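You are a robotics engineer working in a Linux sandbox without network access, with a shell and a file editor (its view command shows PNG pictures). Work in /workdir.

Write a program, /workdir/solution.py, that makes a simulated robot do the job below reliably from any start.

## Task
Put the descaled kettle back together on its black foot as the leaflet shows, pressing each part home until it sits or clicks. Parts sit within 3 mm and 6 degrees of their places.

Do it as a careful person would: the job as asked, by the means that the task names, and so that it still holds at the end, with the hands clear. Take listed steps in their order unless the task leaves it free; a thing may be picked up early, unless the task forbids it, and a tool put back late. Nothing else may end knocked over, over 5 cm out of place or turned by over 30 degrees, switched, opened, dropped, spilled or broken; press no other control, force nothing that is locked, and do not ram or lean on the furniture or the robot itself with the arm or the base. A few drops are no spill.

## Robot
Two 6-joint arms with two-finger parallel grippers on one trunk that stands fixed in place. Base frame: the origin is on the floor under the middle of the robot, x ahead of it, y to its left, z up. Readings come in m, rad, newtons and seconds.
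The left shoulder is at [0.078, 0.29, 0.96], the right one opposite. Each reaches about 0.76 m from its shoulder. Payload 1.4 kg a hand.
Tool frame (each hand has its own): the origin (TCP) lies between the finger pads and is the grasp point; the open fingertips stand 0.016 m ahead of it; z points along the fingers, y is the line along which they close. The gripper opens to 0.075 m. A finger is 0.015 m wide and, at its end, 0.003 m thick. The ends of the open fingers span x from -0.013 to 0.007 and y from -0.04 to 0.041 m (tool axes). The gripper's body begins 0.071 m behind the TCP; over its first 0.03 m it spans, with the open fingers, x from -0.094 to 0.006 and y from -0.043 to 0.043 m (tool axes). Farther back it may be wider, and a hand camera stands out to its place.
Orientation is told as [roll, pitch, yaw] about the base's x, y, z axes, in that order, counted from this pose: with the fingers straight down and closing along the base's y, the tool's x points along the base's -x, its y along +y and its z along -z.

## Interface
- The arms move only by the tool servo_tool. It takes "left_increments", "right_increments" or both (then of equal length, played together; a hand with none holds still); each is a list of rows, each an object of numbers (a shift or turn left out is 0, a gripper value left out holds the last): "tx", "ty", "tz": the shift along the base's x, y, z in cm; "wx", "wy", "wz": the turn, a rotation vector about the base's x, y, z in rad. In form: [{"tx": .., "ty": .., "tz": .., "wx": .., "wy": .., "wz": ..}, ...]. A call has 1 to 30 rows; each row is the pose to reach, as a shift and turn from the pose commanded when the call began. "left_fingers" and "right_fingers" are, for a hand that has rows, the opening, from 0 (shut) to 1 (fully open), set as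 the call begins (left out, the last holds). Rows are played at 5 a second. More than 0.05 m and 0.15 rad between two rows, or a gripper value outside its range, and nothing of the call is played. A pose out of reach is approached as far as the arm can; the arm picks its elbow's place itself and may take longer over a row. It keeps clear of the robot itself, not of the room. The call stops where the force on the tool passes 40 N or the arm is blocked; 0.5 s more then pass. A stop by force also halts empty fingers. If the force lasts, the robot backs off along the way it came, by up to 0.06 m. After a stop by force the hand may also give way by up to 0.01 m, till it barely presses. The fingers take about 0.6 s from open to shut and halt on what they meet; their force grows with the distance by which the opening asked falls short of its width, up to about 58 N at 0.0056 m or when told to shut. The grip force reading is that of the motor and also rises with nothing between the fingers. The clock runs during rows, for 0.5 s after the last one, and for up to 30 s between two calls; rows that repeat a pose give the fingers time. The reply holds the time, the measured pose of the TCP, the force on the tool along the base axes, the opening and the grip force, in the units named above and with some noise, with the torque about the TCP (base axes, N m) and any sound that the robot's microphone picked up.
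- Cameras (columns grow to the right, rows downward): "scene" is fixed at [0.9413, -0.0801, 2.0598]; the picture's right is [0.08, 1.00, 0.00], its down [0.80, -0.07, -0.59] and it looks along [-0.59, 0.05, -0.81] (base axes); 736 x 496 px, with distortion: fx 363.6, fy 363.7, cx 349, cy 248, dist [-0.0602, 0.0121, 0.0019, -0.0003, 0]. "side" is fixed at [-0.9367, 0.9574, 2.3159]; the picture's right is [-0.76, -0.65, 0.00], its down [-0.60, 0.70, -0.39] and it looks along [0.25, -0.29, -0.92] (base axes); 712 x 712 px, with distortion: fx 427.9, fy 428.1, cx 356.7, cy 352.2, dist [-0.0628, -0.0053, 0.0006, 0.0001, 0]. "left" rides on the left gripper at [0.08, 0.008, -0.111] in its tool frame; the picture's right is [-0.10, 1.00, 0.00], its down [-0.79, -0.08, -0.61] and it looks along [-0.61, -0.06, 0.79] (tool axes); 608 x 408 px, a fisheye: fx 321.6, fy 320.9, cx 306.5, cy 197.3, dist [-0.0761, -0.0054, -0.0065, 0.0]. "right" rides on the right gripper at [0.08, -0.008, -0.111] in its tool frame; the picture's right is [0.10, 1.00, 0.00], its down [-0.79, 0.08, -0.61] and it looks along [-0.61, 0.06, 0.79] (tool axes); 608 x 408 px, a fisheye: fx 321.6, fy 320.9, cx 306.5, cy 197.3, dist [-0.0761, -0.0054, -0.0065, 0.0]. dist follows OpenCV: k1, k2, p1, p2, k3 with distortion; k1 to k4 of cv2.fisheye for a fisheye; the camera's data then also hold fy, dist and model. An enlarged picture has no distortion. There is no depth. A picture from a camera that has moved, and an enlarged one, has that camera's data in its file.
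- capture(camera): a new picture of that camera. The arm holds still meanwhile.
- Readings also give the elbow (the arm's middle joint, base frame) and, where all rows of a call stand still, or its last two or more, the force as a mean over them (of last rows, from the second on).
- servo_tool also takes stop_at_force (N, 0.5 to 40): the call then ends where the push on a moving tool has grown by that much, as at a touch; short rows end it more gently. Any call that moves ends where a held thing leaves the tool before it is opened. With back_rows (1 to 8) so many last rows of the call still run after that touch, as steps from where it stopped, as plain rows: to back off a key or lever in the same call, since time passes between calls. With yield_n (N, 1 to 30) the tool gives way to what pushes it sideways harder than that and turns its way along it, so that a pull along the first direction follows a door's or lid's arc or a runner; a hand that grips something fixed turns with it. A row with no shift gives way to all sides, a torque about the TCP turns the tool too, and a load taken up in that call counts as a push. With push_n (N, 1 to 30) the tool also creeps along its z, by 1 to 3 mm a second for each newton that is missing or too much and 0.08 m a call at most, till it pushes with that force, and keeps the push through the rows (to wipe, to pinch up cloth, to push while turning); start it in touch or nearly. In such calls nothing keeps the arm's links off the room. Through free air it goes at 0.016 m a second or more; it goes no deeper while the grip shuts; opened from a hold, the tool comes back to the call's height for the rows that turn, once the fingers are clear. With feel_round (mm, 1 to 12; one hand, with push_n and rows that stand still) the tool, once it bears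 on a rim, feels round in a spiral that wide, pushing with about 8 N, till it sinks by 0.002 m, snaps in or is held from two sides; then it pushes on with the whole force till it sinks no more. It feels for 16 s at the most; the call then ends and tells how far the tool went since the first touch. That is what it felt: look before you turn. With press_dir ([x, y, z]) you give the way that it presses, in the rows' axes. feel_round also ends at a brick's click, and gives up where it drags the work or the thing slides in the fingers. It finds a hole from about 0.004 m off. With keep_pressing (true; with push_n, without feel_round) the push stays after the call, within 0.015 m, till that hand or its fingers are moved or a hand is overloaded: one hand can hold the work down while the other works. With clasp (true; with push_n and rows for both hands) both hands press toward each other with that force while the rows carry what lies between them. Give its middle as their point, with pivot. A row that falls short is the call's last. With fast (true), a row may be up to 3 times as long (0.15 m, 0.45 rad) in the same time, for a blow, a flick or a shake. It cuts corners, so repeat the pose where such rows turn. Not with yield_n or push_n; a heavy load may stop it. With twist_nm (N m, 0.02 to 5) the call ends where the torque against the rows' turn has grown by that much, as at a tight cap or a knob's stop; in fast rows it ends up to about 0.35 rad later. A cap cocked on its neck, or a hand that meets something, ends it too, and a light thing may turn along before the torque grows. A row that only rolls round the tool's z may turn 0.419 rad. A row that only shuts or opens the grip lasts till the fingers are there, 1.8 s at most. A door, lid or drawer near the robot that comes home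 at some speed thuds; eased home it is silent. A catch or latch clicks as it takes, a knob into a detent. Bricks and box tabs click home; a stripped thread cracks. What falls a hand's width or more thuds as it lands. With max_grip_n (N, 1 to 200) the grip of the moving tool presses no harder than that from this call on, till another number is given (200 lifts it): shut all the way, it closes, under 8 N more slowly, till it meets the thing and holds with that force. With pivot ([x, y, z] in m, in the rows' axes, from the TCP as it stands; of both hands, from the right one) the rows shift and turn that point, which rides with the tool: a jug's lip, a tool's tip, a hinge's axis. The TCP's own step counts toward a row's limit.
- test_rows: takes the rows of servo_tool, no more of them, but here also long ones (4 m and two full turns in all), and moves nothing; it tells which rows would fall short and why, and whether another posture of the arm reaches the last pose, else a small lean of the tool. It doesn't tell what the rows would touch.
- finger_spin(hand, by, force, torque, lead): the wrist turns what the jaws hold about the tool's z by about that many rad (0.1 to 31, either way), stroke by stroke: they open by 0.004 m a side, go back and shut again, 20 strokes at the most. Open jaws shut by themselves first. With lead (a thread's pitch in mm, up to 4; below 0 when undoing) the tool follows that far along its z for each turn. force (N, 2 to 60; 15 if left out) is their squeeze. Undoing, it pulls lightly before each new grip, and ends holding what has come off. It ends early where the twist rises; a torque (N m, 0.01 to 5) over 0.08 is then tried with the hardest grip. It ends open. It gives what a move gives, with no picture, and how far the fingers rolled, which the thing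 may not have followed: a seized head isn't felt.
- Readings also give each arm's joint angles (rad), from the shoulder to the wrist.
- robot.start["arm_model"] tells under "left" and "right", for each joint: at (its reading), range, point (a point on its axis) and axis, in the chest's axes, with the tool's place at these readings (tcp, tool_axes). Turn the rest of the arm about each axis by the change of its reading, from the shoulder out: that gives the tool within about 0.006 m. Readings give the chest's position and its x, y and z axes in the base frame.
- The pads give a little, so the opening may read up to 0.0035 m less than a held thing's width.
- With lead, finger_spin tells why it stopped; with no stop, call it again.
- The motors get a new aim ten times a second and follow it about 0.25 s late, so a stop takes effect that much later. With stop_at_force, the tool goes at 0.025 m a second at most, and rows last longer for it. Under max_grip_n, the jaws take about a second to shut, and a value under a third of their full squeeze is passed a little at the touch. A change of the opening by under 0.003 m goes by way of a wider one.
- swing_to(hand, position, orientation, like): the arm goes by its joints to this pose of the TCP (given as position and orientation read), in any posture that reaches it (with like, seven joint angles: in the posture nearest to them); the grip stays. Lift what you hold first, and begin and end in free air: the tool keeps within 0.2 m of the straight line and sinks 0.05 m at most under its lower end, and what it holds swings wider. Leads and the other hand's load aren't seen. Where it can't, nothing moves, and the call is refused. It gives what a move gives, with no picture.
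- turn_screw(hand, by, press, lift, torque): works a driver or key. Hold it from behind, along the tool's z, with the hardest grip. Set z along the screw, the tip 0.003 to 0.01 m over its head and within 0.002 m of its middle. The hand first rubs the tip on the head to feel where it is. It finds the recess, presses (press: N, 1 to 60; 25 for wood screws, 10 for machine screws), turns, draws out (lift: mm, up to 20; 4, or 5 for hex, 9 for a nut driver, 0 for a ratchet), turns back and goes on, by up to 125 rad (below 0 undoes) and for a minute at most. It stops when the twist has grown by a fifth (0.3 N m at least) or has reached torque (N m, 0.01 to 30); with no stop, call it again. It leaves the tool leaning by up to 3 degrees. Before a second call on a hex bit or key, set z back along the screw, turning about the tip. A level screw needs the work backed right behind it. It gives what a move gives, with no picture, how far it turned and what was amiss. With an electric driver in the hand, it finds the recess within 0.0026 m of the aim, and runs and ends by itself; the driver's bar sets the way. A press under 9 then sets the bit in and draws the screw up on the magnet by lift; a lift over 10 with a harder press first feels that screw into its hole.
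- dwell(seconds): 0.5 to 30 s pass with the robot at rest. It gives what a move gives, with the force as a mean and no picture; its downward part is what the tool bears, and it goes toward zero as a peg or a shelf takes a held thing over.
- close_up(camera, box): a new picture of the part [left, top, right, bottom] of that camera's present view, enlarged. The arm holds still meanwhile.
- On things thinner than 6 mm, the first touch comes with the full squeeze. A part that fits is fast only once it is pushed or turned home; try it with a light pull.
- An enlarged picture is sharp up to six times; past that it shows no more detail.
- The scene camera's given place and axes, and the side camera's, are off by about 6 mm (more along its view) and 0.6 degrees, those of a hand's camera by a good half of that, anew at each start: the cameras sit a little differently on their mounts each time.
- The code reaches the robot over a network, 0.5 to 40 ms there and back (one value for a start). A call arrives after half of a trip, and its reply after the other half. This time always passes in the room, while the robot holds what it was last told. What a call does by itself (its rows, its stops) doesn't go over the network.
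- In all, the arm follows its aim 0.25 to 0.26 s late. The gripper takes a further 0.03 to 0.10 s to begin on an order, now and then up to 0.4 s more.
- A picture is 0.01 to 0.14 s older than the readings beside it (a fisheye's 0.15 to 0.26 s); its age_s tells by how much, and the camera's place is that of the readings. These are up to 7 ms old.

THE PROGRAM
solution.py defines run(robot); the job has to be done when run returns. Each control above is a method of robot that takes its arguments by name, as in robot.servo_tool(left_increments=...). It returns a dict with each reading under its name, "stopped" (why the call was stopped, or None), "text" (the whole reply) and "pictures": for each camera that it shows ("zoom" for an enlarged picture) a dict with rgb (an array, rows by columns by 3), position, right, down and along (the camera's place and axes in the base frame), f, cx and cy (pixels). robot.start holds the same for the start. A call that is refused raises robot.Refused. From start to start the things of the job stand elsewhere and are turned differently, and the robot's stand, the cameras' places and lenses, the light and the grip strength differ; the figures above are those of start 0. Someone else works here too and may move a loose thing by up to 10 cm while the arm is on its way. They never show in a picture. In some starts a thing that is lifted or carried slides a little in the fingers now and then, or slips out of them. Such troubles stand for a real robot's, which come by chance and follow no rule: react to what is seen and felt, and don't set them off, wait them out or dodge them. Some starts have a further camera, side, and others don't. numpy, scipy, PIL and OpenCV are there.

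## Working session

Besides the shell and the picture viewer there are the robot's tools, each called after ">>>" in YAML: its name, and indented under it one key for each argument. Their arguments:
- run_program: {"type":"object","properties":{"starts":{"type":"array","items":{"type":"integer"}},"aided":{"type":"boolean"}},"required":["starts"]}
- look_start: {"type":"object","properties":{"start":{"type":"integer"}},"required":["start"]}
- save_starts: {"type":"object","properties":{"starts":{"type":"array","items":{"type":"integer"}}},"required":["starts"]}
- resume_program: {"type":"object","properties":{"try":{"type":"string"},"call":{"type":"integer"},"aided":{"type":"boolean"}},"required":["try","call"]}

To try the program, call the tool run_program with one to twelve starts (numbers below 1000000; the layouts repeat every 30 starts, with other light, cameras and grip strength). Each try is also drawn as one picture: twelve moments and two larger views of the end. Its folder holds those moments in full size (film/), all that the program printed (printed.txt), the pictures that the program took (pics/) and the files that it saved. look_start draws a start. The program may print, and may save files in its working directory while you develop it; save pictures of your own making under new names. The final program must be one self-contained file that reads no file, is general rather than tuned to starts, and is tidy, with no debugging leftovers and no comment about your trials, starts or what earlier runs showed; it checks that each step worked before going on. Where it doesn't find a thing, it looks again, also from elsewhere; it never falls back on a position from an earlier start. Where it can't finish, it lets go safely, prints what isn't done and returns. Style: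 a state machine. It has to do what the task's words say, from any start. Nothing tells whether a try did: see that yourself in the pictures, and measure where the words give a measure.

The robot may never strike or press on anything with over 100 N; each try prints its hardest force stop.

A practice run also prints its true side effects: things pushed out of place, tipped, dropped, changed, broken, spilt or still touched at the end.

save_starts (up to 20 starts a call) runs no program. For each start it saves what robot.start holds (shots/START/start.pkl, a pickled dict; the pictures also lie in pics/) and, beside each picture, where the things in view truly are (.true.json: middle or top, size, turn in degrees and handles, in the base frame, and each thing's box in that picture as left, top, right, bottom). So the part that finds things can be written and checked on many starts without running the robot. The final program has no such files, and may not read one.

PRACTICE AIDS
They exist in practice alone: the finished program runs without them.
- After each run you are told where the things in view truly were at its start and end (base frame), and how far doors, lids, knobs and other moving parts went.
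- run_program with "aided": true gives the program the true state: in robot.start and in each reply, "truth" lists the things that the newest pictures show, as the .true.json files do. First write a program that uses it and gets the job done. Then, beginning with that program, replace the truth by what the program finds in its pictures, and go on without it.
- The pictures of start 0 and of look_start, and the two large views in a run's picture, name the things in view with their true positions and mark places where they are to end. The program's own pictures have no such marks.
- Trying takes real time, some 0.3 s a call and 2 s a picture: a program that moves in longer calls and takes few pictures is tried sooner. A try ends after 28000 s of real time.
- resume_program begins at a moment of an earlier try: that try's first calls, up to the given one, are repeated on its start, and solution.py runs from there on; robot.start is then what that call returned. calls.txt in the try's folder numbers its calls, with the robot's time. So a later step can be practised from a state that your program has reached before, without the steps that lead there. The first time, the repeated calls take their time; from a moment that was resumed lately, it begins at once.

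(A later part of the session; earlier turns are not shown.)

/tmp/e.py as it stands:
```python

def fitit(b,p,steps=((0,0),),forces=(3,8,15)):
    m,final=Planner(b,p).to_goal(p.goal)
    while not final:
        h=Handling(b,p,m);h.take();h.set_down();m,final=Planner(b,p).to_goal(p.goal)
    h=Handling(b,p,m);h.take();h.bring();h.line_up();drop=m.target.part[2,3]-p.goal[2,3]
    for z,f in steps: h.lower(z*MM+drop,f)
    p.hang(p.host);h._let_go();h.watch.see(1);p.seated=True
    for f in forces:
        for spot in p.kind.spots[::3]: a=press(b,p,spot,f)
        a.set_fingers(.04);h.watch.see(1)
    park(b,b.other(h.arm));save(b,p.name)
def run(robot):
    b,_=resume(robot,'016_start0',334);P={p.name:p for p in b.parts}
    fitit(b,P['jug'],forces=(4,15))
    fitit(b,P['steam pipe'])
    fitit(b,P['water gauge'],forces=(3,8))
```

```bash
cd /workdir && ls -la . src && wc -l src/* && cat mk.sh && cat src/a_base.py src/f_parts.py
```

```text
.:
total 352
drwxr-xr-x  8 agent agent   4096 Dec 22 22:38 .
drwxr-xr-x 22 root  root    4096 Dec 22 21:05 ..
drwxr-xr-x  2 agent agent   4096 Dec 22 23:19 __pycache__
-rw-r--r--  1 agent agent 115734 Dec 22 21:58 camtruth.pkl
-rw-r--r--  1 agent agent   2371 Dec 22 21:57 camtruth.py
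-rw-r--r--  1 agent agent   6552 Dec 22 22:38 dev.py
-rw-r--r--  1 agent agent   4819 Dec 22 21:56 dims.json
-rw-r--r--  1 agent agent   2547 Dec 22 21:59 fiterr.py
-rw-r--r--  1 agent agent   4866 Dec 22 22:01 lib.py
-rw-r--r--  1 agent agent    110 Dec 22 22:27 mk.sh
-rw-r--r--  1 agent agent   4322 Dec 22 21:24 old_dev.py
drwxr-xr-x  2 agent agent   4096 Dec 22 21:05 pics
-rw-r--r--  1 agent agent   7115 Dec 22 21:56 pmodels.py
drwxr-xr-x 30 agent agent   4096 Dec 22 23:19 runs
-rw-r--r--  1 agent agent   3417 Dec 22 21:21 sfm.py
drwxr-xr-x 22 agent agent   4096 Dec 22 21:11 shots
-rw-r--r--  1 agent agent 125461 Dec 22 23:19 solution.py
drwxr-xr-x  2 agent agent   4096 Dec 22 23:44 src
drwxr-xr-x  3 agent agent   4096 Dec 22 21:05 start0
-rw-r--r--  1 agent agent   2315 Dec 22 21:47 tools.py
-rw-r--r--  1 agent agent    178 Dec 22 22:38 v.py
-rw-r--r--  1 agent agent  10824 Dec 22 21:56 views.pkl

src:
total 168
drwxr-xr-x 2 agent agent  4096 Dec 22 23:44 .
drwxr-xr-x 8 agent agent  4096 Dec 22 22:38 ..
-rw-r--r-- 1 agent agent  6849 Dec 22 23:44 a_base.py
-rw-r--r-- 1 agent agent  2258 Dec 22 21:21 b_camera.py
-rw-r--r-- 1 agent agent 12537 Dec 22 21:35 c_shape.py
-rw-r--r-- 1 agent agent  1902 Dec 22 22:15 d_paint.py
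-rw-r--r-- 1 agent agent 14466 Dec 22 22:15 e_fit.py
-rw-r--r-- 1 agent agent 14042 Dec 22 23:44 f_parts.py
-rw-r--r-- 1 agent agent 14784 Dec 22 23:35 g_arm.py
-rw-r--r-- 1 agent agent 13420 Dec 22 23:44 h_bench.py
-rw-r--r-- 1 agent agent 11754 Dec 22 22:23 i_survey.py
-rw-r--r-- 1 agent agent  5871 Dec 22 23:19 j_room.py
-rw-r--r-- 1 agent agent 11541 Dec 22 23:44 k_plan.py
-rw-r--r-- 1 agent agent  4267 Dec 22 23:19 l_eyes.py
-rw-r--r-- 1 agent agent  9719 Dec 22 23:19 m_skills.py
-rw-r--r-- 1 agent agent  1152 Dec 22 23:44 n_job.py
-rw-r--r-- 1 agent agent  5339 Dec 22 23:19 y_dev.py
   184 src/a_base.py
    54 src/b_camera.py
   225 src/c_shape.py
    43 src/d_paint.py
   281 src/e_fit.py
   266 src/f_parts.py
   276 src/g_arm.py
   258 src/h_bench.py
   225 src/i_survey.py
    92 src/j_room.py
   209 src/k_plan.py
    77 src/l_eyes.py
   223 src/m_skills.py
    24 src/n_job.py
    89 src/y_dev.py
  2526 total
cd /workdir; cat src/[a-w]_*.py src/y_dev.py ${1:-/tmp/e.py} > solution.py; python3 -m py_compile solution.py
import copy
import itertools
import math
from collections import Counter, namedtuple
from enum import Enum, auto

import cv2
import numpy as np
from scipy import linalg, ndimage
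from scipy.spatial import ConvexHull, cKDTree
from scipy.spatial.transform import Rotation

MM = 1e-3
DEG = math.pi / 180
EX, EY, EZ = np.eye(3)
FINGERS_DOWN = np.diag([-1.0, 1.0, -1.0])
TABLE_TOP = 0.74
WIDEST = 0.075


class Setback(Exception):
    """A step did not go as meant: the job has to look again and plan anew."""


# ---------------------------------------------------------------- geometry

def unit(v):
    v = np.asarray(v, float)
    return v / (np.linalg.norm(v, axis=-1, keepdims=True) + 1e-15)


def norm(v):
    return float(np.linalg.norm(v))


def rot(vector):
    """Rotation matrix of a rotation vector."""
    return cv2.Rodrigues(np.asarray(vector, float).reshape(3, 1))[0]


def rotvec(matrix):
    return Rotation.from_matrix(matrix[..., :3, :3]).as_rotvec()


def pose(rotation=None, place=(0, 0, 0)):
    T = np.eye(4)
    if rotation is not None:
        T[:3, :3] = rotation
    T[:3, 3] = place
    return T


def inv(T):
    return pose(T[:3, :3].T, -T[:3, :3].T @ T[:3, 3])


def carry(T, points):
    return np.asarray(points, float) @ T[:3, :3].T + T[:3, 3]


def carry_each(poses, points):
    """The same points carried by each of many poses."""
    return points @ np.swapaxes(poses[..., :3, :3], -1, -2) + poses[..., None, :3, 3]


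def shifted(T, shift):
    T = T.copy()
    T[..., :3, 3] += shift
    return T


def upright(x=0.0, y=0.0, z=0.0, yaw=0.0):
    return pose(rot(EZ * yaw), (x, y, z))


def heading(T):
    return math.atan2(T[1, 0], T[0, 0])


def turned(T, vector, about=None):
    """T turned by a rotation vector of the base frame about a point (its own origin by default)."""
    about = T[:3, 3] if about is None else np.asarray(about)
    R = rot(vector)
    return pose(R @ T[:3, :3], about + R @ (T[:3, 3] - about))


def gap(A, B):
    """Shift and turn, in the base frame, that lead from pose A to pose B."""
    return B[:3, 3] - A[:3, 3], rotvec(B[:3, :3] @ A[:3, :3].T)


def blend(A, B, share):
    shift, turn = gap(A, B)
    return pose(rot(turn * share) @ A[:3, :3], A[:3, 3] + shift * share)


def swing(a, b):
    """The shortest rotation vector that takes direction a to direction b."""
    a, b = unit(a), unit(b)
    axis = np.cross(a, b)
    if norm(axis) < 1e-9 and a @ b < 0:
        return math.pi * unit(np.cross(a, EX if abs(a[0]) < 0.9 else EY))
    return unit(axis) * math.atan2(norm(axis), a @ b)


def wrap(angle):
    return (angle + math.pi) % (2 * math.pi) - math.pi


def skew(v):
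    v = np.asarray(v, float)
    S = np.zeros(v.shape[:-1] + (3, 3))
    S[..., 2, 1], S[..., 0, 2], S[..., 1, 0] = v[..., 0], v[..., 1], v[..., 2]
    return S - np.swapaxes(S, -1, -2)


# -------------------------------------------------------------- kinematics

class Chain:
    """One arm: a yaw joint, three parallel pitch joints and a two-joint wrist."""

    MOVING = [0, 1, 3, 4, 5, 6]
    MASSES = (0, 1.3, 1.0, 0.45, 0.4, 0.65)
    SQUARE = np.array([0, 0, 1, 1, 1, 0]) * math.pi / 2

    def __init__(self, model, chest):
        self.limits = np.array(model["range"], float)[self.MOVING]
        self.points = np.array(model["point"], float)[self.MOVING] + chest
        self.axes = unit(np.array(model["axis"], float)[self.MOVING])
        self.zero = np.array(model["at"], float)[self.MOVING]
        self.tool = pose(rot(rotvec(np.array(model["tool_axes"], float).T)), np.array(model["tcp"]) + chest)
        self.tool, self.points, axes = self.forward(self.SQUARE)
        self.tool[:3, :3] = FINGERS_DOWN
        self.axes, self.zero = np.round(axes), self.SQUARE
        self.signs = self.axes.sum(1)
        self.wrist = np.array([self.points[5, 0], self.points[5, 1], self.points[4, 2]])

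    def forward(self, q):
        """Pose of the tool, and a point on and the direction of each joint's axis (q of any leading shape)."""
        angles = (q - self.zero)[..., None, None]
        K = skew(self.axes)
        steps = np.tile(np.eye(4), angles.shape)
        steps[..., :3, :3] += np.sin(angles) * K + (1 - np.cos(angles)) * (K @ K)
        steps[..., :3, 3] = self.points - (steps[..., :3, :3] @ self.points[..., None])[..., 0]
        for joint in range(1, 6):
            steps[..., joint, :, :] = steps[..., joint - 1, :, :] @ steps[..., joint, :, :]
        points = (steps[..., :3, :3] @ self.points[..., None])[..., 0] + steps[..., :3, 3]
        return steps[..., 5, :, :] @ self.tool, points, (steps[..., :3, :3] @ self.axes[..., None])[..., 0]

    def jacobian(self, q, point):
        """How a point of the tool shifts and the tool turns with each joint."""
        T, points, axes = self.forward(q)
        return np.vstack([np.cross(axes, carry(T, point) - points).T, axes.T])

    def sag_torques(self, q):
        """About what the arm's own weight puts on each joint, in N m."""
        T, points, axes = self.forward(q)
        centres = np.array([points[0], (points[1] + points[2]) / 2, (points[2] + points[3]) / 2,
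                            (points[3] + points[4]) / 2, points[5], carry(T, (-0.04, 0, -0.09))])
        moments = np.cross(centres - points[:, None], -9.81 * np.outer(self.MASSES, EZ))
        return np.triu((moments * axes[:, None]).sum(2)).sum(1)

    def solve(self, T, offsets=0.0):
        """Joint angles for tool poses (any leading shape), and how far they stay from the limits."""
        R = T[..., :3, :3]
        wrist = T[..., :3, 3] + R @ carry(inv(self.tool), self.wrist) - self.points[0]
        yaw = np.arctan2(wrist[..., 1], wrist[..., 0])
        c, s = np.cos(yaw)[..., None], np.sin(yaw)[..., None]
        out, side, up = c * R[..., 0, :] + s * R[..., 1, :], c * R[..., 1, :] - s * R[..., 0, :], R[..., 2, :]
        lean = np.arcsin(np.clip(side[..., 2], -1, 1))
        pitch = np.arctan2(-out[..., 2], -up[..., 2])
        roll = np.arctan2(-side[..., 0], side[..., 1])
        drop = self.points[3, 2] - self.wrist[2]
        shoulder, upper, fore = np.diff(self.points[:4], axis=0)[:, [0, 2]]
        r = np.hypot(wrist[..., 0], wrist[..., 1]) + drop * np.sin(pitch) - shoulder[0]
        h = wrist[..., 2] + drop * np.cos(pitch) - shoulder[1]
        a, b = norm(upper), norm(fore)
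        cosine = (r * r + h * h - a * a - b * b) / (2 * a * b)
        bend = np.arccos(np.clip(cosine, -1, 1))
        first = np.arctan2(r, h) - np.arctan2(b * np.sin(bend), a + b * np.cos(bend))
        second = bend - math.atan2(*fore)
        q = self.zero + self.signs * np.stack([yaw, first, second, pitch - first - second, lean, roll], -1) - offsets
        margin = np.minimum(q - self.limits[:, 0], self.limits[:, 1] - q).min(-1)
        return q, np.minimum(margin, 0.7 * (bend - 0.35) - np.maximum(cosine - 1, 0))


# ------------------------------------------------------------------- parts
# Each part is drawn as it sits in the kettle: z up from its lowest point, x toward the handle.

def foot_shape():
    shape = Shape(2).lathe("black", [(0, 0), (57.5, 0), (57.5, 36), (54.7, 36), (54.7, 44.5), (54.2, 46.2), (53.2, 46.2),
                                     (52.5, 36), (48, 36), (48, 11)])
    shape.mark("any", spokes(np.arange(72) * math.pi / 36) * 47.9 + EZ * 11, EZ).lathe("any", [(48, 11), (0, 11)])
    for side in (-1, 1):
        shape.lathe("any", [(3, 11), (3, 22.5), (1.8, 24.5), (0, 24.5)], (0, side * 31))
        shape.hull("black", [(x, side * y, z) for x in (62, 88) for y, z in ((8.7, 36), (16, 36), (16, 50), (11.5, 50), (8.7, 45))])
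    return shape.box("black", (52, 100.5), (-16, 16), (5, 36), 4).finish()


def block_shape():
    shape = Shape(1.2).box("grey", (-15, 15), (-39, 39), (0, 14))
    for side in (-1, 1):
        shape.bore(3.5, (0, side * 31, 14)).bore(8, (0, side * 14, 14)).bore(4.5, (0, side * 31, 0), -EZ)
        shape.patch("yellow", (side * 11.3, side * 13.8), (-20, 20), 14.3)
    return shape.finish()


def thermostat_shape():
    return Shape(0.8).rod("yellow", 9.5, 8, 18, bevels=(0, 1)).lathe("steel", [(0, 0), (6.5, 0), (7.5, 1.5), (7.5, 8)]).finish()


def plate_shape():
    coil = spokes(np.arange(13) * math.pi / 6)[:, :2] * 3.5 + (29, 6.5)
    shape = Shape(2).rod("steel", 51.5, 0, 3).lathe("copper", coil, smooth=True)
    shape.step = 1.2
    return shape.lathe("steel", [(9, 3), (9, 25), (8, 26), (0, 26)]).finish()


def seal_shape():
    return Shape(1.6).lathe("red", [(46.5, 0), (51.5, 0), (51.5, 16.7), (50.7, 18), (46.5, 18), (46.5, 0)]).finish()


def jug_shape():
    def spout(points):
        x, y, z = points.T / MM
        bulge = np.exp(-(np.arctan2(y, -x) / 0.42) ** 2) * np.clip((z - 95) / 30, 0, 1) ** 2
        return points * (1 + np.outer((np.abs(np.hypot(x, y) - 56.5) < 2) * bulge * 4 / 57, (1, 1, 0)))

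    shape = Shape(2).lathe("steel", [(55.5, 0), (57, 0), (57, 125), (55.5, 125), (55.5, 0)])
    shape.step = 1.4
    shape.box("black", (56, 102), (-7.7, 7.7), (0, 15), 2.5).bore(4.3, (95, 0, 15))
    shape.box("black", (56, 80), (-10, 10), (88, 103), 2.5).bore(4.3, (71, 0, 103))
    shape.rod("black", 10, 14, 44, (0, -70)).bore(7.9, (0, -70, 44))
    shape.rod("black", 9, 40, 70, (38, 0)).bore(6.85, (38, 0, 70))
    shape.box("black", (-49.3, -38.7), (-13.2, 13.2), (61.5, 68))
    for side in (-1, 1):
        shape.box("black", (-49.3, -38.7), (side * 13.2, side * 26), (61.5, 98))
        shape.patch("hole", (-46.7, -41.3), (side * 13.2, side * 17.8), 98)
    return shape.finish(spout)


def pipe_shape():
    return Shape(1).rod("cream", 5.5, 0, 70, bevels=(1, 1)).bore(3.5, (0, 0, 70)).finish()


def filter_shape():
    shape = Shape(1).box("cream", (-2, 2), (-17, 17), (0, 50)).box("cream", (2, 18), (-2, 2), (38, 50))
    for side in (-1, 1):
        shape.mark("grey", [(side * 2, y, z) for y, z in ((-13, 5), (13, 5), (13, 35), (-13, 35))], side * EX)
    return shape.finish()


def gauge_shape():
    return Shape(1).rod("blue", 6.5, 0, 96, bevels=(1, 1)).finish()


def handle_shape():
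    shape = Shape(1.4).box("black", (-9, 9), (-11.5, 11.5), (12, 106), 5).box("black", (-33, 13), (-14, 14), (100, 119), 4)
    for x, z in ((0, 0), (-24, 90)):
        shape.lathe("black", [(0, z), (2.8, z), (3.8, z + 1.5), (3.8, z + 12)], (x, 0))
    return shape.patch("hole", (-16.5, -3.5), (-5.5, 5.5), 119).finish()


def switch_shape():
    shape = Shape(0.9).box("slate", (-21, 21), (-12, 12), (9, 21), 2.5).box("slate", (-6, 6), (-5, 5), (0, 9))
    return shape.bore(3.5, (-13, 0, 21)).patch("hole", (4.5, 13.5), (-4.5, 4.5), 21).finish()


def cap_shape():
    return Shape(0.7).box("red", (-11, 11), (-9.5, 9.5), (7, 16.5), 2).box("red", (-4, 4), (-4, 4), (0, 7)).finish()


def lens_shape():
    return Shape(0.6).lathe("orange", [(0, 0), (2.3, 0), (3, 1), (3, 7), (6, 7), (6, 16), (4, 18.5), (0, 18.5)]).finish()


def lid_shape():
    shape = Shape(2).lathe("black", [(0, 0), (53.4, 0), (54.7, 8), (59.5, 8), (59.5, 11.5), (55, 12), (49, 12), (49, 4), (11, 4)])
    shape.step = 1.2
    return shape.lathe("black", [(11, 4), (11, 16), (7, 16), (7, 28.8), (5.8, 30), (0, 30)]).finish()


def knob_shape():
    return Shape(1).rod("black", 15.8, 0, 21, bevels=(0, 1)).finish()


# The parts come on two boards. One has holders: x, y, half length, half width and height.
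BOARD = (160, 135, 8)
HOLDERS = {"cap": (-125, 95, 8.5, 8.5, 7), "lens": (-125, 25, 7.7, 7.7, 7), "near thermostat": (-125, -40, 12, 12, 7),
           "far thermostat": (-65, -40, 12, 12, 7), "switch": (-60, 25, 9.5, 10.5, 8), "filter": (-50, 100, 21.5, 6.5, 14),
           "pipe": (25, 100, 10, 10, 18), "gauge": (5, 40, 11, 11, 20), "handle": (110, 77, 16, 13.5, 36)}


def board_shape(holders=()):
    length, width, top = BOARD
    shape = Shape(5).box("wood", (-length, length), (-width, width), (0, top))
    shape.step = 1.6
    for x, y, a, b, height in holders:
        shape.box("wood", (x - a, x + a), (y - b, y + b), (top, top + height))
        shape.patch("hole", (x - a + 4, x + a - 4), (y - b + 4, y + b - 4), top + height)
    return shape.finish()


Pinch = namedtuple("Pinch", "point axis width penalty", defaults=[0.0])
Grasp = namedtuple("Grasp", "tool point width penalty")


class Kind:
    """What is known of a sort of part.

    turns: how many turns about its z look alike; entry: mm from first touch to its seat;
    pinches: where it can be held; spots: where it can be pressed; drops: mm above its seat
    at which it may be let go to slide home; paint: the colour that gives it away.
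    """

    ROUND = 24
    PADS = (((0, 11), 0.5), ((-1, 7), 0.1), ((-2, 2), 0.0), ((-6, 7), 0.8), ((2.5, 12), 1.1), ((-3.5, 12), 1.0))

    def __init__(self, shape, paint, turns, entry, pinches, spots, drops=(0, 2, 4), steepest=180, pads=PADS, usual=np.s_[:1],
                 weight=0.2, approach=0):
        self.shape, self.paint, self.turns, self.entry = shape, paint, turns, entry * MM
        self.weight, self.centre, self.approach = weight, shape.skin.mean(0), max(approach, entry + 12) * MM
        self.spots, self.drops = np.array(spots, float) * MM, np.array(drops) * MM
        self.spins = np.array([upright(yaw=2 * math.pi * k / turns) for k in range(turns)])
        self.grasps = [grasp for pinch in pinches for grasp in self._grasps(pinch, steepest, pads)]
        self.tools = np.array([grasp.tool for grasp in self.grasps])
        self.penalties = np.array([grasp.penalty for grasp in self.grasps])
        self.tree = cKDTree(shape.skin)
        self.rests = self._rests()
        self.name, self.usual_rests = None, self.rests[usual]
        self.steady_rests = [rest for rest in self.rests if self._tipping_angle(rest) > 10 * DEG]

    def _grasps(self, pinch, steepest, pads):
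        for side in (1, -1)[:1 if self.turns > 1 and not any(pinch.point[:2]) and not pinch.axis[2] else 2]:
            for lean in (np.add.outer((-180, -90, 0, 90), (10, 20, 27, 35, 45, 55, 63, 70, 80, 90))).ravel():
                y = side * pinch.axis
                z = rot(y * lean * DEG) @ (EX if pinch.axis[2] else -EZ)
                R = np.array([np.cross(y, z), y, z]).T
                for (across, ahead), penalty in pads if abs(lean) <= steepest else ():
                    point = np.multiply(pinch.point, MM)
                    yield Grasp(pose(R, point - R @ (across, 0, ahead) * MM), point, pinch.width * MM, pinch.penalty + penalty)

    def held_by(self, grasp):
        """The same kind with one grasp only."""
        kind = copy.copy(self)
        kind.grasps, kind.tools, kind.penalties = [grasp], grasp.tool[None], np.zeros(1)
        return kind

    def _tipping_angle(self, rest):
        points = carry(rest, np.vstack([self.shape.skin, self.shape.core])) - carry(rest, self.centre)
        depth = -points[:, 2].min()
        base = points[points[:, 2] < 0.6 * MM - depth] @ spokes(np.arange(16) * math.pi / 8).T
        return math.atan2(base.max(0).min(), depth)

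    def _rests(self):
        """The ways it can lie on a level top at z = 0, standing first and then the steadiest."""
        shape = self.shape
        points = np.vstack([shape.skin, shape.core + shape.facing * shape.rounding[:, None]])
        planes = ConvexHull(points - self.centre).equations
        planes = planes[np.argsort(-planes[:, 3])]
        downs = []
        for down, height in zip(planes[:, :3], -planes[:, 3]):
            if all((self.spins[:, :3, :3] @ other @ down).max() < 0.95 for other in downs):
                if (planes[:, :3] @ down * height + planes[:, 3]).max() < 1e-6:
                    downs.append(down)
        rotations = [rot(swing(down, -EZ)) for down in sorted(downs, key=lambda down: down[2] > -0.99)]
        return [pose(R, -np.r_[(R @ shape.middle)[:2], (points @ R[2]).min()]) for R in rotations]


def make_kinds():
    def circle(radius, z):
        return spokes((np.arange(6) + 0.5) * math.pi / 3) * radius + EZ * z

    round_, deep = Kind.ROUND, (((-6, 2), 0.0),)
    kinds = {
        "foot": Kind(foot_shape(), "black", 1, 0,
                     [Pinch(out * 52.7 + EZ * 31, out, 9.5) for out in spokes(np.arange(45, 330, 15) * DEG)],
                     [], steepest=50, pads=(((-1, 9), 0.0),), weight=1.2),
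        "block": Kind(block_shape(), "grey", 2, 14,
                      [Pinch((0, y, 8), EX, 30, abs(y) / 12) for y in (0, 12, 24)] + [Pinch((5, 0, 7), EZ, 14, 1)], [(0, 0, 14)]),
        "thermostat": Kind(thermostat_shape(), "yellow", round_, 8, [Pinch((0, 0, 15.5), EX, 19)], [(0, 0, 18)]),
        "plate": Kind(plate_shape(), "copper", round_, 10, [Pinch((0, 0, 18), EX, 18)], [(0, 0, 26)], steepest=60, weight=1.2),
        "seal": Kind(seal_shape(), "red", round_, 7, [Pinch((49, 0, 14), EX, 5)], circle(49, 18), steepest=50),
        "jug": Kind(jug_shape(), "steel", 1, 14,
                    [Pinch(out * 56.2 + EZ * 116, out, 4) for out in spokes(np.r_[45:136:15, -135:-44:15] * DEG)],
                    circle(56.2, 125), steepest=50, pads=deep, weight=2),
        "pipe": Kind(pipe_shape(), "cream", round_, 26,
                     [Pinch((0, 0, 65), EX, 11), Pinch((0, 0, 50), EX, 11, 0.5), Pinch((0, 0, 25), EX, 11, 0.5)],
                     [(0, 0, 70)], drops=(0, 8, 15), approach=91),
        "filter": Kind(filter_shape(), "cream", 1, 30,
                       [Pinch((0, 0, 45), EY, 34), Pinch((0, 0, 25), EY, 34, 0.5), Pinch((11, 0, 45), EY, 4, 0.5),
                        Pinch((0, 10, 25), EZ, 50, 1), Pinch((0, -10, 25), EZ, 50, 1),
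                        Pinch((0, 12, 15), EX, 4, 1), Pinch((0, -12, 15), EX, 4, 1)], [(3, 0, 50)], drops=(0, 10, 18),
                       usual=np.s_[2:5], approach=67),
        "gauge": Kind(gauge_shape(), "blue", round_, 26,
                      [Pinch((0, 0, 88), EX, 13), Pinch((0, 0, 70), EX, 13, 0.5), Pinch((0, 0, 40), EX, 13, 0.5)], [(0, 0, 96)]),
        "handle": Kind(handle_shape(), "black", 1, 12,
                       [Pinch((0, 0, z), axis, width, 0.3) for z in (35, 55, 75) for axis, width in ((EX, 18), (EY, 23))]
                       + [Pinch((-10, 0, 110), EY, 28), Pinch((-10, 0, 110), EX, 46, 0.3)], [(-20, 0, 119)],
                       usual=np.s_[:2], weight=0.6),
        "switch": Kind(switch_shape(), "slate", 1, 9, [Pinch((0, 0, 16.5), EY, 24), Pinch((0, 0, 16.5), EX, 42, 0.4)], [(-2, 0, 21)]),
        "cap": Kind(cap_shape(), "red", 2, 7, [Pinch((0, 0, 14.3), EY, 19), Pinch((0, 0, 14.3), EX, 22)], [(0, 0, 17)]),
        "lens": Kind(lens_shape(), "orange", round_, 7, [Pinch((0, 0, 14.3), EX, 12)], [(0, 0, 18.5)]),
        "lid": Kind(lid_shape(), "black", round_, 8, [Pinch((0, 0, 23), EX, 14), Pinch((0, 0, 11), EX, 22, 0.3)],
                    [(0, 0, 30)], steepest=60, weight=0.6),
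        "knob": Kind(knob_shape(), "black", round_, 14, [Pinch((0, 0, 11), EX, 32)], [(0, 0, 21)]),
    }
    for name, kind in kinds.items():
        kind.name = name
    return kinds


# The leaflet's steps: part, its kind, the part that it sits on, and where on that one (mm).
LEAFLET = [
    ("foot", "foot", None, None),
    ("control block", "block", "foot", (0, 0, 11)),
    ("first thermostat", "thermostat", "control block", (0, 14, 6)),
    ("second thermostat", "thermostat", "control block", (0, -14, 6)),
    ("heating plate", "plate", "foot", (0, 0, 36.5)),
    ("seal ring", "seal", "foot", (0, 0, 39.5)),
    ("jug", "jug", "foot", (0, 0, 36)),
    ("steam pipe", "pipe", "jug", (38, 0, 44)),
    ("limescale filter", "filter", "jug", (-44, 0, 68)),
    ("water gauge", "gauge", "jug", (0, -70, 18)),
    ("handle", "handle", "jug", (95, 0, 3)),
    ("switch block", "switch", "handle", (-10, 0, 110)),
    ("rocker cap", "cap", "switch block", (9, 0, 14)),
    ("pilot lens", "lens", "switch block", (-13, 0, 14)),
    ("lid", "lid", "jug", (0, 0, 117)),
    ("knob", "knob", "lid", (0, 0, 16)),
]

# Cross-sections of a finger in the tool frame: z, its back (x), and its inner and outer face (y from the jaw).
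FINGER = np.array([(16, -6.4, 0, 3), (-11.4, -30.4, 0.4, 7.8), (-48.6, -63.8, 2.1, 23.3)])
FINGER_FRONT = 6


def finger_shape(side):
    sections = [[(x, side * y, min(z, 15.4)) for x in (FINGER_FRONT - 0.6, back + 0.6) for y in (inner + 0.6, outer - 0.6)]
                for z, back, inner, outer in FINGER]
    shape = Shape(1.2).hull("black", sections[0] + sections[1], 0.6).hull("black", sections[1] + sections[2], 0.6)
    shape.step = 6
    shape.box("black", (-90, FINGER_FRONT), (side * 2.1, side * 24), (-68, -50))
    return shape.keep_edges(lambda p, t: (p[:, 2] > 15) | ((np.abs(t[:, 2]) > 0.3) & (p[:, 2] > -48) & (p[:, 0] > -45))).finish()


def palm_shape():
    shape = Shape(4).box("black", (-88, -1), (-43, 43), (-86, -68)).rod("black", 28.5, -230, -86, (-44, 0))
    shape.box("black", (-90, -75), (-43, 43), (-68, -50))
    return shape.keep_edges(lambda p, t: (np.abs(t[:, 2]) > 0.3) & (np.abs(p[:, 2] + 128) < 13)).finish()
```

```bash
cd /workdir && cat src/h_bench.py src/j_room.py
```

```text
# ------------------------------------------------------------ the workplace

ZONE = np.array([(0.16, 0.78), (-0.72, 0.68)])
# Front and top (mm) of the slab that carries the arms.
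STAND = (170, 860)


class Part(Frame):
    def __init__(self, name, kind, host, seat):
        super().__init__(np.eye(4), None, doubt((2, 2, 0.3), (0.1, 0.1, 1.5)), kind.shape)
        self.name, self.kind, self.host = name, kind, host
        self.seat = upright(*np.multiply(seat, MM)) if host else None
        self.known = self.seated = False

    @property
    def goal(self):
        return self.host.T @ self.seat

    def goal_near(self, T):
        """Of the seated poses that look alike, the one nearest to T."""
        goal = self.goal
        R = goal[:3, :3].T @ T[:3, :3]
        yaw, pitch = math.atan2(R[1, 0] - R[0, 1], R[0, 0] + R[1, 1]), 2 * math.pi / self.kind.turns
        return goal @ upright(yaw=yaw if self.kind.turns == Kind.ROUND else round(yaw / pitch) * pitch)

    def miss(self):
        """Shift and turn from the part's seat to where it is."""
        return gap(self.goal_near(self.T), self.T)


class Bench:
    """What the robot believes about the table, the boards, the parts and its own arms."""

    # The room on the table and the leaflet's near left corner, from the middle of the board with the holders.
    ROOM = np.array([(-0.198, 0.31), (-0.285, 0.85)])
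    LEAFLET_CORNER = np.array([0.235, 0.36])

    def __init__(self, robot):
        self.robot = robot
        self.arms = [Arm(robot, name) for name in ("left", "right")]
        self.rack = Frame(np.eye(4), shape=board_shape(HOLDERS.values()))
        self.boards = [self.rack, Frame(np.eye(4), shape=board_shape())]
        self.stand = Frame(np.eye(4), shape=Shape(40).box("any", (-90, STAND[0]), (-460, 460), (780, STAND[1])).finish())
        kinds, named = make_kinds(), {}
        for name, kind, host, seat in LEAFLET:
            named[name] = Part(name, kinds[kind], named.get(host), seat)
        self.kinds, self.parts, self.foot = kinds, list(named.values()), named["foot"]
        self.site = None

    @property
    def known(self):
        return [part for part in self.parts if part.known]

    @property
    def lying(self):
        return [part for part in self.known if not self.holder(part)]

    def holder(self, part):
        return next((arm for arm in self.arms if arm.tool in part.line()), None)

    def kettle_at(self, T):
        """Points on the finished kettle, with its foot at a pose."""
        poses = {self.foot: T}
        for part in self.parts[1:]:
            poses[part] = poses[part.host] @ part.seat
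        return np.vstack([carry(poses[part], part.shape.skin[part.shape.skin_rank < 0.1]) for part in self.parts])

    @property
    def fixtures(self):
        return self.boards + self.known

    @property
    def screens(self):
        return self.fixtures + [piece for arm in self.arms for piece in arm.hand] + [self.stand]

    def in_zone(self, points, margin=-0.004):
        """Which points lie over the part of the table where the job's things may be."""
        own = carry(inv(self.rack.T), points)[..., :2]
        clear = (own[..., 0] < self.LEAFLET_CORNER[0] - 0.014 - margin) | (own[..., 1] > self.LEAFLET_CORNER[1] + margin)
        return clear & ((own > self.ROOM[:, 0] + margin) & (own < self.ROOM[:, 1] - margin)).all(-1)

    def other(self, arm):
        return self.arms[1 - self.arms.index(arm)]

    def ground(self, points, rim=0.0):
        """Height of the table, or of a board grown by a rim, under some points."""
        height = np.full(points.shape[:-1], TABLE_TOP)
        for board in self.boards:
            own = np.abs(carry(inv(board.T), points)[..., :2]) - np.array(BOARD[:2]) * MM
            height[own.max(-1) < rim] = TABLE_TOP + BOARD[2] * MM
        return height

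    def lift_of(self, shape, T):
        """How far a body floats over what is under it."""
        points = carry(T, shape.skin)
        return float((points[:, 2] - self.ground(points, -1.5 * MM)).min())

    def rest_of(self, kind, T, degrees):
        """The pose in which a part lies still on a level top, if one is that near to T."""
        ups = np.array([(rest @ spin)[2, :3] for rest in kind.rests for spin in kind.spins])
        up = ups[np.argmax(ups @ T[2, :3])]
        if kind.turns == Kind.ROUND:
            up = np.r_[unit(T[2, :2]) * norm(up[:2]), up[2]]
        if up @ T[2, :3] < math.cos(degrees * DEG):
            return None
        T = turned(T, swing(T[:3, :3] @ up, EZ), carry(T, kind.shape.middle))
        T = shifted(T, -EZ * self.lift_of(kind.shape, T))
        points = carry(T, kind.shape.skin)
        return T if points[:, 2].min() < self.ground(points.mean(0), 3 * MM) + MM else None


def colour_score(picture, body, screens):
    """How well a body's visible skin has its colours, and the share of it that is in view."""
    T, shape = body.T, body.shape
    index = shape.skin_from(carry(inv(T), picture.eye), 500)
    points = carry(T, shape.skin[index])
    seen = picture.open_to(points, [s for s in screens if s is not body])
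    if seen.sum() < 3:
        return 0.0, 0.0
    colours = picture.sample(picture.pixels(points[seen])) / picture.white
    return float(likeness(colours, shape.skin_paint[index[seen]]).mean()), float(seen.mean())


def verdict(pictures, body, screens):
    """From 0 to 1, how well pictures bear out a body's edges and colours."""
    total, weight, best_seen = 0.0, 1e-9, 0.0
    for picture in pictures:
        if picture.faces(body):
            colour, seen = colour_score(picture, body, screens)
            length, found = Match(picture, body, screens, MM, 3).support()
            total, weight, best_seen = total + found * min(1.0, 0.15 + colour), weight + length, max(best_seen, seen)
    return total / weight * min(1.0, 0.4 + best_seen)


def at_height(picture, pixels, z):
    rays = picture.rays(pixels)
    return picture.eye + rays * (z - picture.eye[2]) / np.minimum(rays[..., 2:], -0.05)


def table_colour(pictures):
    """The table top's colour in a camera: the least red of what covers the work zone."""
    grid = np.array(list(itertools.product(np.arange(0.33, 0.63, 0.01), np.arange(-0.5, 0.5, 0.01), [TABLE_TOP])))
    pixels = [picture.pixels(grid) for picture in pictures]
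    colours = np.vstack([picture.sample(at, 1)[picture.holds(at)] for picture, at in zip(pictures, pixels)])
    colours = colours[colours.sum(1) > np.percentile(colours.sum(1), 35)]
    return np.median(colours[np.argsort(colours[:, 0] / colours[:, 1])[:len(colours) // 2]], axis=0)


class Scan:
    """A picture laid out over the table, for finding parts whose places are not known."""

    STEP = 2 * MM
    HEIGHT = TABLE_TOP + 0.018

    def __init__(self, bench, picture):
        self.bench, self.picture = bench, picture
        self.edge_maps, self.shadows = {}, {}
        x, y = np.meshgrid(*(np.arange(*span, self.STEP) for span in ZONE), indexing="ij")
        grid = np.stack([x, y, np.full_like(x, self.HEIGHT)], -1)
        pixels = picture.pixels(grid)
        inside = picture.holds(pixels) & (np.linalg.norm(grid - picture.eye, axis=-1) < picture.lens.focal[0] / 650)
        window = (ndimage.find_objects(inside.astype(int)) or [np.s_[:3, :3]])[0]
        self.grid, self.inside = grid[window].astype(np.float32), inside[window]
        level = int(np.clip(math.log2(picture.scale(self.grid.mean((0, 1))) * self.STEP), 0, 4))
        self.colours = picture.sample(pixels[window], level) / picture.white
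        self.covered = 1 - 0.95 * bareness(self.colours)
        logs, block = np.log(self.colours + 0.15), np.ones((3, 3), np.uint8)
        contrast = (cv2.dilate(logs, block) - cv2.erode(logs, block)).max(2)
        self.contrast = contrast ** 2 / (contrast ** 2 + 0.22 ** 2)

    def edge_map(self, level):
        if level not in self.edge_maps:
            self.edge_maps[level] = EdgeMap(self.picture, level)
        return self.edge_maps[level]

    def _shadow(self, body):
        """The cells that a known body accounts for."""
        T, shadow = self.shadows.get(id(body), (None, None))
        if T is None or np.abs(T - body.T).max() > 2e-3:
            eye, grid = self.picture.eye, self.grid[::2, ::2].reshape(-1, 3).astype(float)
            depth = TABLE_TOP + (BOARD[2] + 1) * MM if body in self.bench.boards else TABLE_TOP - 5 * MM
            points = carry(inv(body.T), eye + (grid - eye) * (depth - eye[2]) / (self.HEIGHT - eye[2]))
            shadow = body.shape.hides(carry(inv(body.T), eye), points)
            if body in self.bench.boards:
                shadow |= np.abs((np.abs(points[:, :2]) / MM - BOARD[:2]).max(1)) < 3
            self.shadows[id(body)] = body.T, shadow
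        return shadow

    def hunches(self, kind, count):
        """Places with a kind's colours and with edges that nothing known explains, likeliest first."""
        taken = np.any([self._shadow(body) for body in self.bench.fixtures + self.picture.blinds], axis=0)
        taken = taken.reshape(self.inside[::2, ::2].shape).repeat(2, 0).repeat(2, 1)[:len(self.grid), :self.grid.shape[1]]
        free = self.inside & ~ndimage.binary_dilation(taken) & self.bench.in_zone(self.grid)
        heat = likeness(self.colours, PAINT_NAMES.index(kind.paint)) * free
        if kind.paint == "copper":
            radii = np.hypot(*np.mgrid[-24:25, -24:25]) * self.STEP / MM
            steel = likeness(self.colours, PAINT_NAMES.index("steel")) * free
            rings = [(heat * self.contrast, abs(radii - 29) < 3), (steel, abs(radii - 41) < 6), (steel, radii < 22)]
            heat = np.prod([cv2.filter2D(layer.astype(np.float32), -1, ring / ring.sum()) for layer, ring in rings], axis=0)
        else:
            heat *= self.covered * (0.1 + cv2.dilate(self.contrast * free, np.ones((3, 3))))
            heat = cv2.GaussianBlur(heat.astype(np.float32), (0, 0), 0.4 * kind.shape.radius / self.STEP)
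        peaks = (heat == ndimage.maximum_filter(heat, int(1.4 * kind.shape.radius / self.STEP) | 1)) & (heat > 0.012)
        return self.grid[peaks][np.argsort(-heat[peaks])[:count]].astype(float)

    def examine(self, kind, point, rests):
        """The best pose of a kind near a point, and its verdict."""
        picture, shape, bench = self.picture, kind.shape, self.bench
        scale = picture.scale(point)
        edges = self.edge_map(int(np.clip(math.log2(shape.radius * scale / 12), 0, 4)))
        guesses = []
        for rest in rests:
            turns = kind.turns if abs(rest[2, 2]) > 0.99 else 1
            point = at_height(picture, picture.pixels(point), bench.ground(point) + carry(rest, shape.middle)[2])
            for yaw in np.arange(0, 360 / turns, 15) * DEG:
                T = upright(*point[:2], bench.ground(point), yaw) @ rest
                body = Frame(T, shape=shape)
                outline = outline_of(picture, [body], None, 2 * edges.stride)
                shift, worth = edges.slide(*outline, (shape.radius + 4 * MM) * scale)
                pixel, middle = picture.pixels(body.middle) + shift, body.middle
                rise = bench.ground(at_height(picture, pixel, middle[2])) - bench.ground(point)
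                body.local = shifted(T, at_height(picture, pixel, middle[2] + rise) - middle)
                guesses.append((worth * (0.3 + 0.7 * colour_score(picture, body, [])[0]), body.T))
        guesses.sort(key=lambda guess: -guess[0])
        results = [(0.0, None)]
        for worth, T in guesses[:4]:
            if worth > max(0.12, 0.8 * guesses[0][0]):
                results.append(self._polish(kind, T))
        return max(results, key=lambda result: result[0])

    def _polish(self, kind, T):
        bench, reach = self.bench, max(2.5, 0.14 * kind.shape.radius / MM)
        uneven = np.ptp(bench.ground(carry(T, kind.shape.skin), 3 * MM) + bench.ground(carry(T, kind.shape.skin), -3 * MM)) > 0
        tilt = 12 if uneven else 3
        pivot = Frame(pose(None, carry(T, kind.shape.middle)), None, doubt((8, 8, 3 if uneven else 1), (tilt, tilt, 12)))
        body = Frame(inv(pivot.T) @ T, pivot, shape=kind.shape)
        fit([self.picture], [body], bench.known, [pivot], (reach, 0.7 * reach, 0.4 * reach, 1.5, 1), spacing=3)
        return verdict([self.picture], body, bench.fixtures), body.T

    def find(self, kind, rests, count):
        """Verdicts and poses of what looks like a kind, best first."""
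        results = []
        for point in self.hunches(kind, count):
            results.append(self.examine(kind, point, rests))
            if results[-1][0] > 0.72:
                break
        return sorted([result for result in results if result[0] > 0.25], key=lambda result: -result[0])

    def find_board(self, board, side):
        """Lay a board where the most wood is, on one side of the robot."""
        wood = np.where(self.inside, likeness(self.colours, PAINT_NAMES.index("wood")) - 0.3, 0).astype(np.float32)
        heat = cv2.blur(wood, tuple(round(2 * size * MM / self.STEP) for size in BOARD[1::-1]), borderType=cv2.BORDER_CONSTANT)
        x, y, _ = self.grid.reshape(-1, 3)[np.where(self.grid[..., 1] * side > 0, heat, -1).argmax()]
        board.local, board.covariance = upright(x, y, TABLE_TOP), doubt((20, 20, 0.05), (0.02, 0.02, 4))
        matches, _ = fit([self.picture], [board], [], [board], (28, 20, 12, 8, 5, 3, 1.5))
        return score(matches)


# ------------------------------------------------------ clearance and routes

ROUGH_HAND = np.vstack([PALM_BALLS[:16:5] + (0, 0, 0, 0.02), PALM_BALLS[3:13:3] + (0, 0, 0, 0.02), PALM_BALLS[16:],
                        np.array([(x, y, z, r) for y in (-42, 0, 42) for x, z, r in ((-3, 0, 22), (-18, -35, 32), (-62, -52, 32))]) * MM])


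def load_balls(shape, local):
    """Spheres on the skin of a part that rides with the tool."""
    points = carry(local, shape.skin[shape.skin_rank < 160 / len(shape.skin)])
    return np.column_stack([points, np.full(len(points), 0.06 * shape.radius)])


class Room:
    """All that one arm has to keep clear of, as it stands now."""

    WALL = -0.32
    LEAFLET_SLOPE = 0.35
    FAR = 0.016

    def __init__(self, bench, arm, bodies=None, partner=None):
        """By default it holds the parts that are in no hand, and the other arm where it is."""
        self.bench, self.arm = bench, arm
        self.bodies = bench.lying if bodies is None else bodies
        holders = bench.rack.shape.skin[bench.rack.shape.skin[:, 2] > (BOARD[2] + 1) * MM]
        points = np.vstack([carry(bench.rack.T, holders)] + [carry(body.T, body.shape.skin) for body in self.bodies])
        self.fine = cKDTree(points)
        self.coarse = cKDTree(points[np.unique(np.round(points / 0.007), axis=0, return_index=True)[1]])
        other = bench.other(arm)
        centres, radii = other.balls(np.array([other.q] if partner is None else partner), ROUGH_HAND)
        stands = [each.chain.points[0] * (1, 1, 0) + EZ * z for each in bench.arms for z in (0.88, 0.94)]
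        trunk = [(-0.03, 0, z) for z in np.arange(0.9, 1.4, 0.07)]
        self.centres = np.vstack([centres.reshape(-1, 3), trunk, stands])
        self.radii = np.r_[np.tile(radii, len(centres)), [0.07] * len(trunk), [0.06] * len(stands)]
        self.movers = len(self.radii) - len(stands) - len(trunk)

    def gaps(self, centres, radii, far=FAR):
        """The least free distance about each set of spheres, told only up to some way off."""
        gaps = centres[..., 2] - self.bench.ground(centres, 0.7 * radii + MM)
        small = radii < 0.008
        for tree, group in ((self.fine, small), (self.coarse, ~small)):
            if group.any():
                near = tree.query(centres[..., group, :], distance_upper_bound=radii[group].max() + far)[0]
                gaps[..., group] = np.minimum(gaps[..., group], near)
        x, y, z = np.moveaxis(carry(inv(self.bench.rack.T), centres), -1, 0)
        leaflet = np.maximum(Bench.LEAFLET_CORNER[0] + self.LEAFLET_SLOPE * z - x, y - Bench.LEAFLET_CORNER[1])
        return np.minimum((np.minimum(gaps, np.minimum(y - self.WALL, leaflet)) - radii).min(-1), far)

    def clearance(self, q, riders, far=FAR):
        """The same for the whole arm in some postures, with spheres that ride with its tool."""
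        centres, radii = self.arm.balls(q, riders)
        large = np.flatnonzero((radii > 0.012) | (np.arange(len(radii)) % 6 == 0))
        apart = np.linalg.norm(centres[..., large, None, :] - self.centres, axis=-1) - self.radii - radii[large, None]
        apart[..., large >= len(riders), self.movers:] = far
        slab = np.linalg.norm(np.maximum(centres[..., ::2] - np.multiply(STAND, MM), 0), axis=-1) - radii - 0.01
        return np.min([self.gaps(centres, radii, far), apart.min((-1, -2)), slab.min(-1)], axis=0)

    def _ways(self, end, first, last):
        """Lists of postures from the arm's own to another, by ever higher and wider detours."""
        arm = self.arm
        levels = [0] + [level for level in np.arange(0.80, 1.12, 0.025) if level > min(first[2], last[2])]
        detours = [(max(level - first[2], 0) + max(level - last[2], 0) + (0 if aside is None else 0.02 + abs(aside)), level, aside)
                   for level in levels for aside in (None, 0, -0.06, 0.06, -0.12, 0.12)]
        for _, level, aside in sorted(detours, key=lambda detour: detour[0]):
            rise, sink = (arm.displaced(q, EZ * max(level - place[2], 0)) for q, place in ((arm.q, first), (end, last)))
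            corners = [rise] if level > first[2] else []
            if aside is not None:
                middle = (rise + sink) / 2
                corners.append(arm.displaced(middle, np.array([aside, 0, max(level - arm.pose_at(middle)[2, 3], 0)])))
            yield corners + ([sink] if level > last[2] else []) + [end]

    def route(self, end, riders):
        """Postures that lead the arm to another one: as low as is safe, and with no load over the open jug."""
        arm = self.arm
        first, last = (arm.pose_at(q)[:3, 3] for q in (arm.q, end))
        at_ends = np.clip(self.clearance(np.array([arm.q, end]), riders), (-0.02, -MM), 6 * MM) - 1.5 * MM
        open_tops = [body.T[:2, 3] for body in self.bodies if arm.held and body.kind.name == "jug"
                     and min(norm(body.T[:2, 3] - place[:2]) for place in (first, last)) > 0.06]
        best = (np.inf, None)
        for number, corners in enumerate(self._ways(end, first, last)):
            if best[0] <= 0.15 * MM * number:
                break
            path = np.vstack([np.linspace(a, b, 2 + int(arm.distance(a, b) / 0.012)) for a, b in zip([arm.q, *corners], corners)])
            places = arm.pose_at(path)[:, :2, 3]
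            away = np.linalg.norm(places[:, None] - (first[:2], last[:2]), axis=2)
            free = self.clearance(path, riders)
            if (free >= np.minimum((at_ends + 0.03 * away).min(1), 5 * MM)).all():
                lack = (np.minimum((at_ends + 0.15 * away).min(1), 0.013) - free).clip(0).max()
                over = sum((np.linalg.norm(places - top, axis=1) < np.minimum(0.06 + 0.2 * away.min(1), 0.08)).any() for top in open_tops)
                best = min(best, (lack + (0.15 * number + 6 * over) * MM, corners), key=lambda route: route[0])
        return best[1]
```

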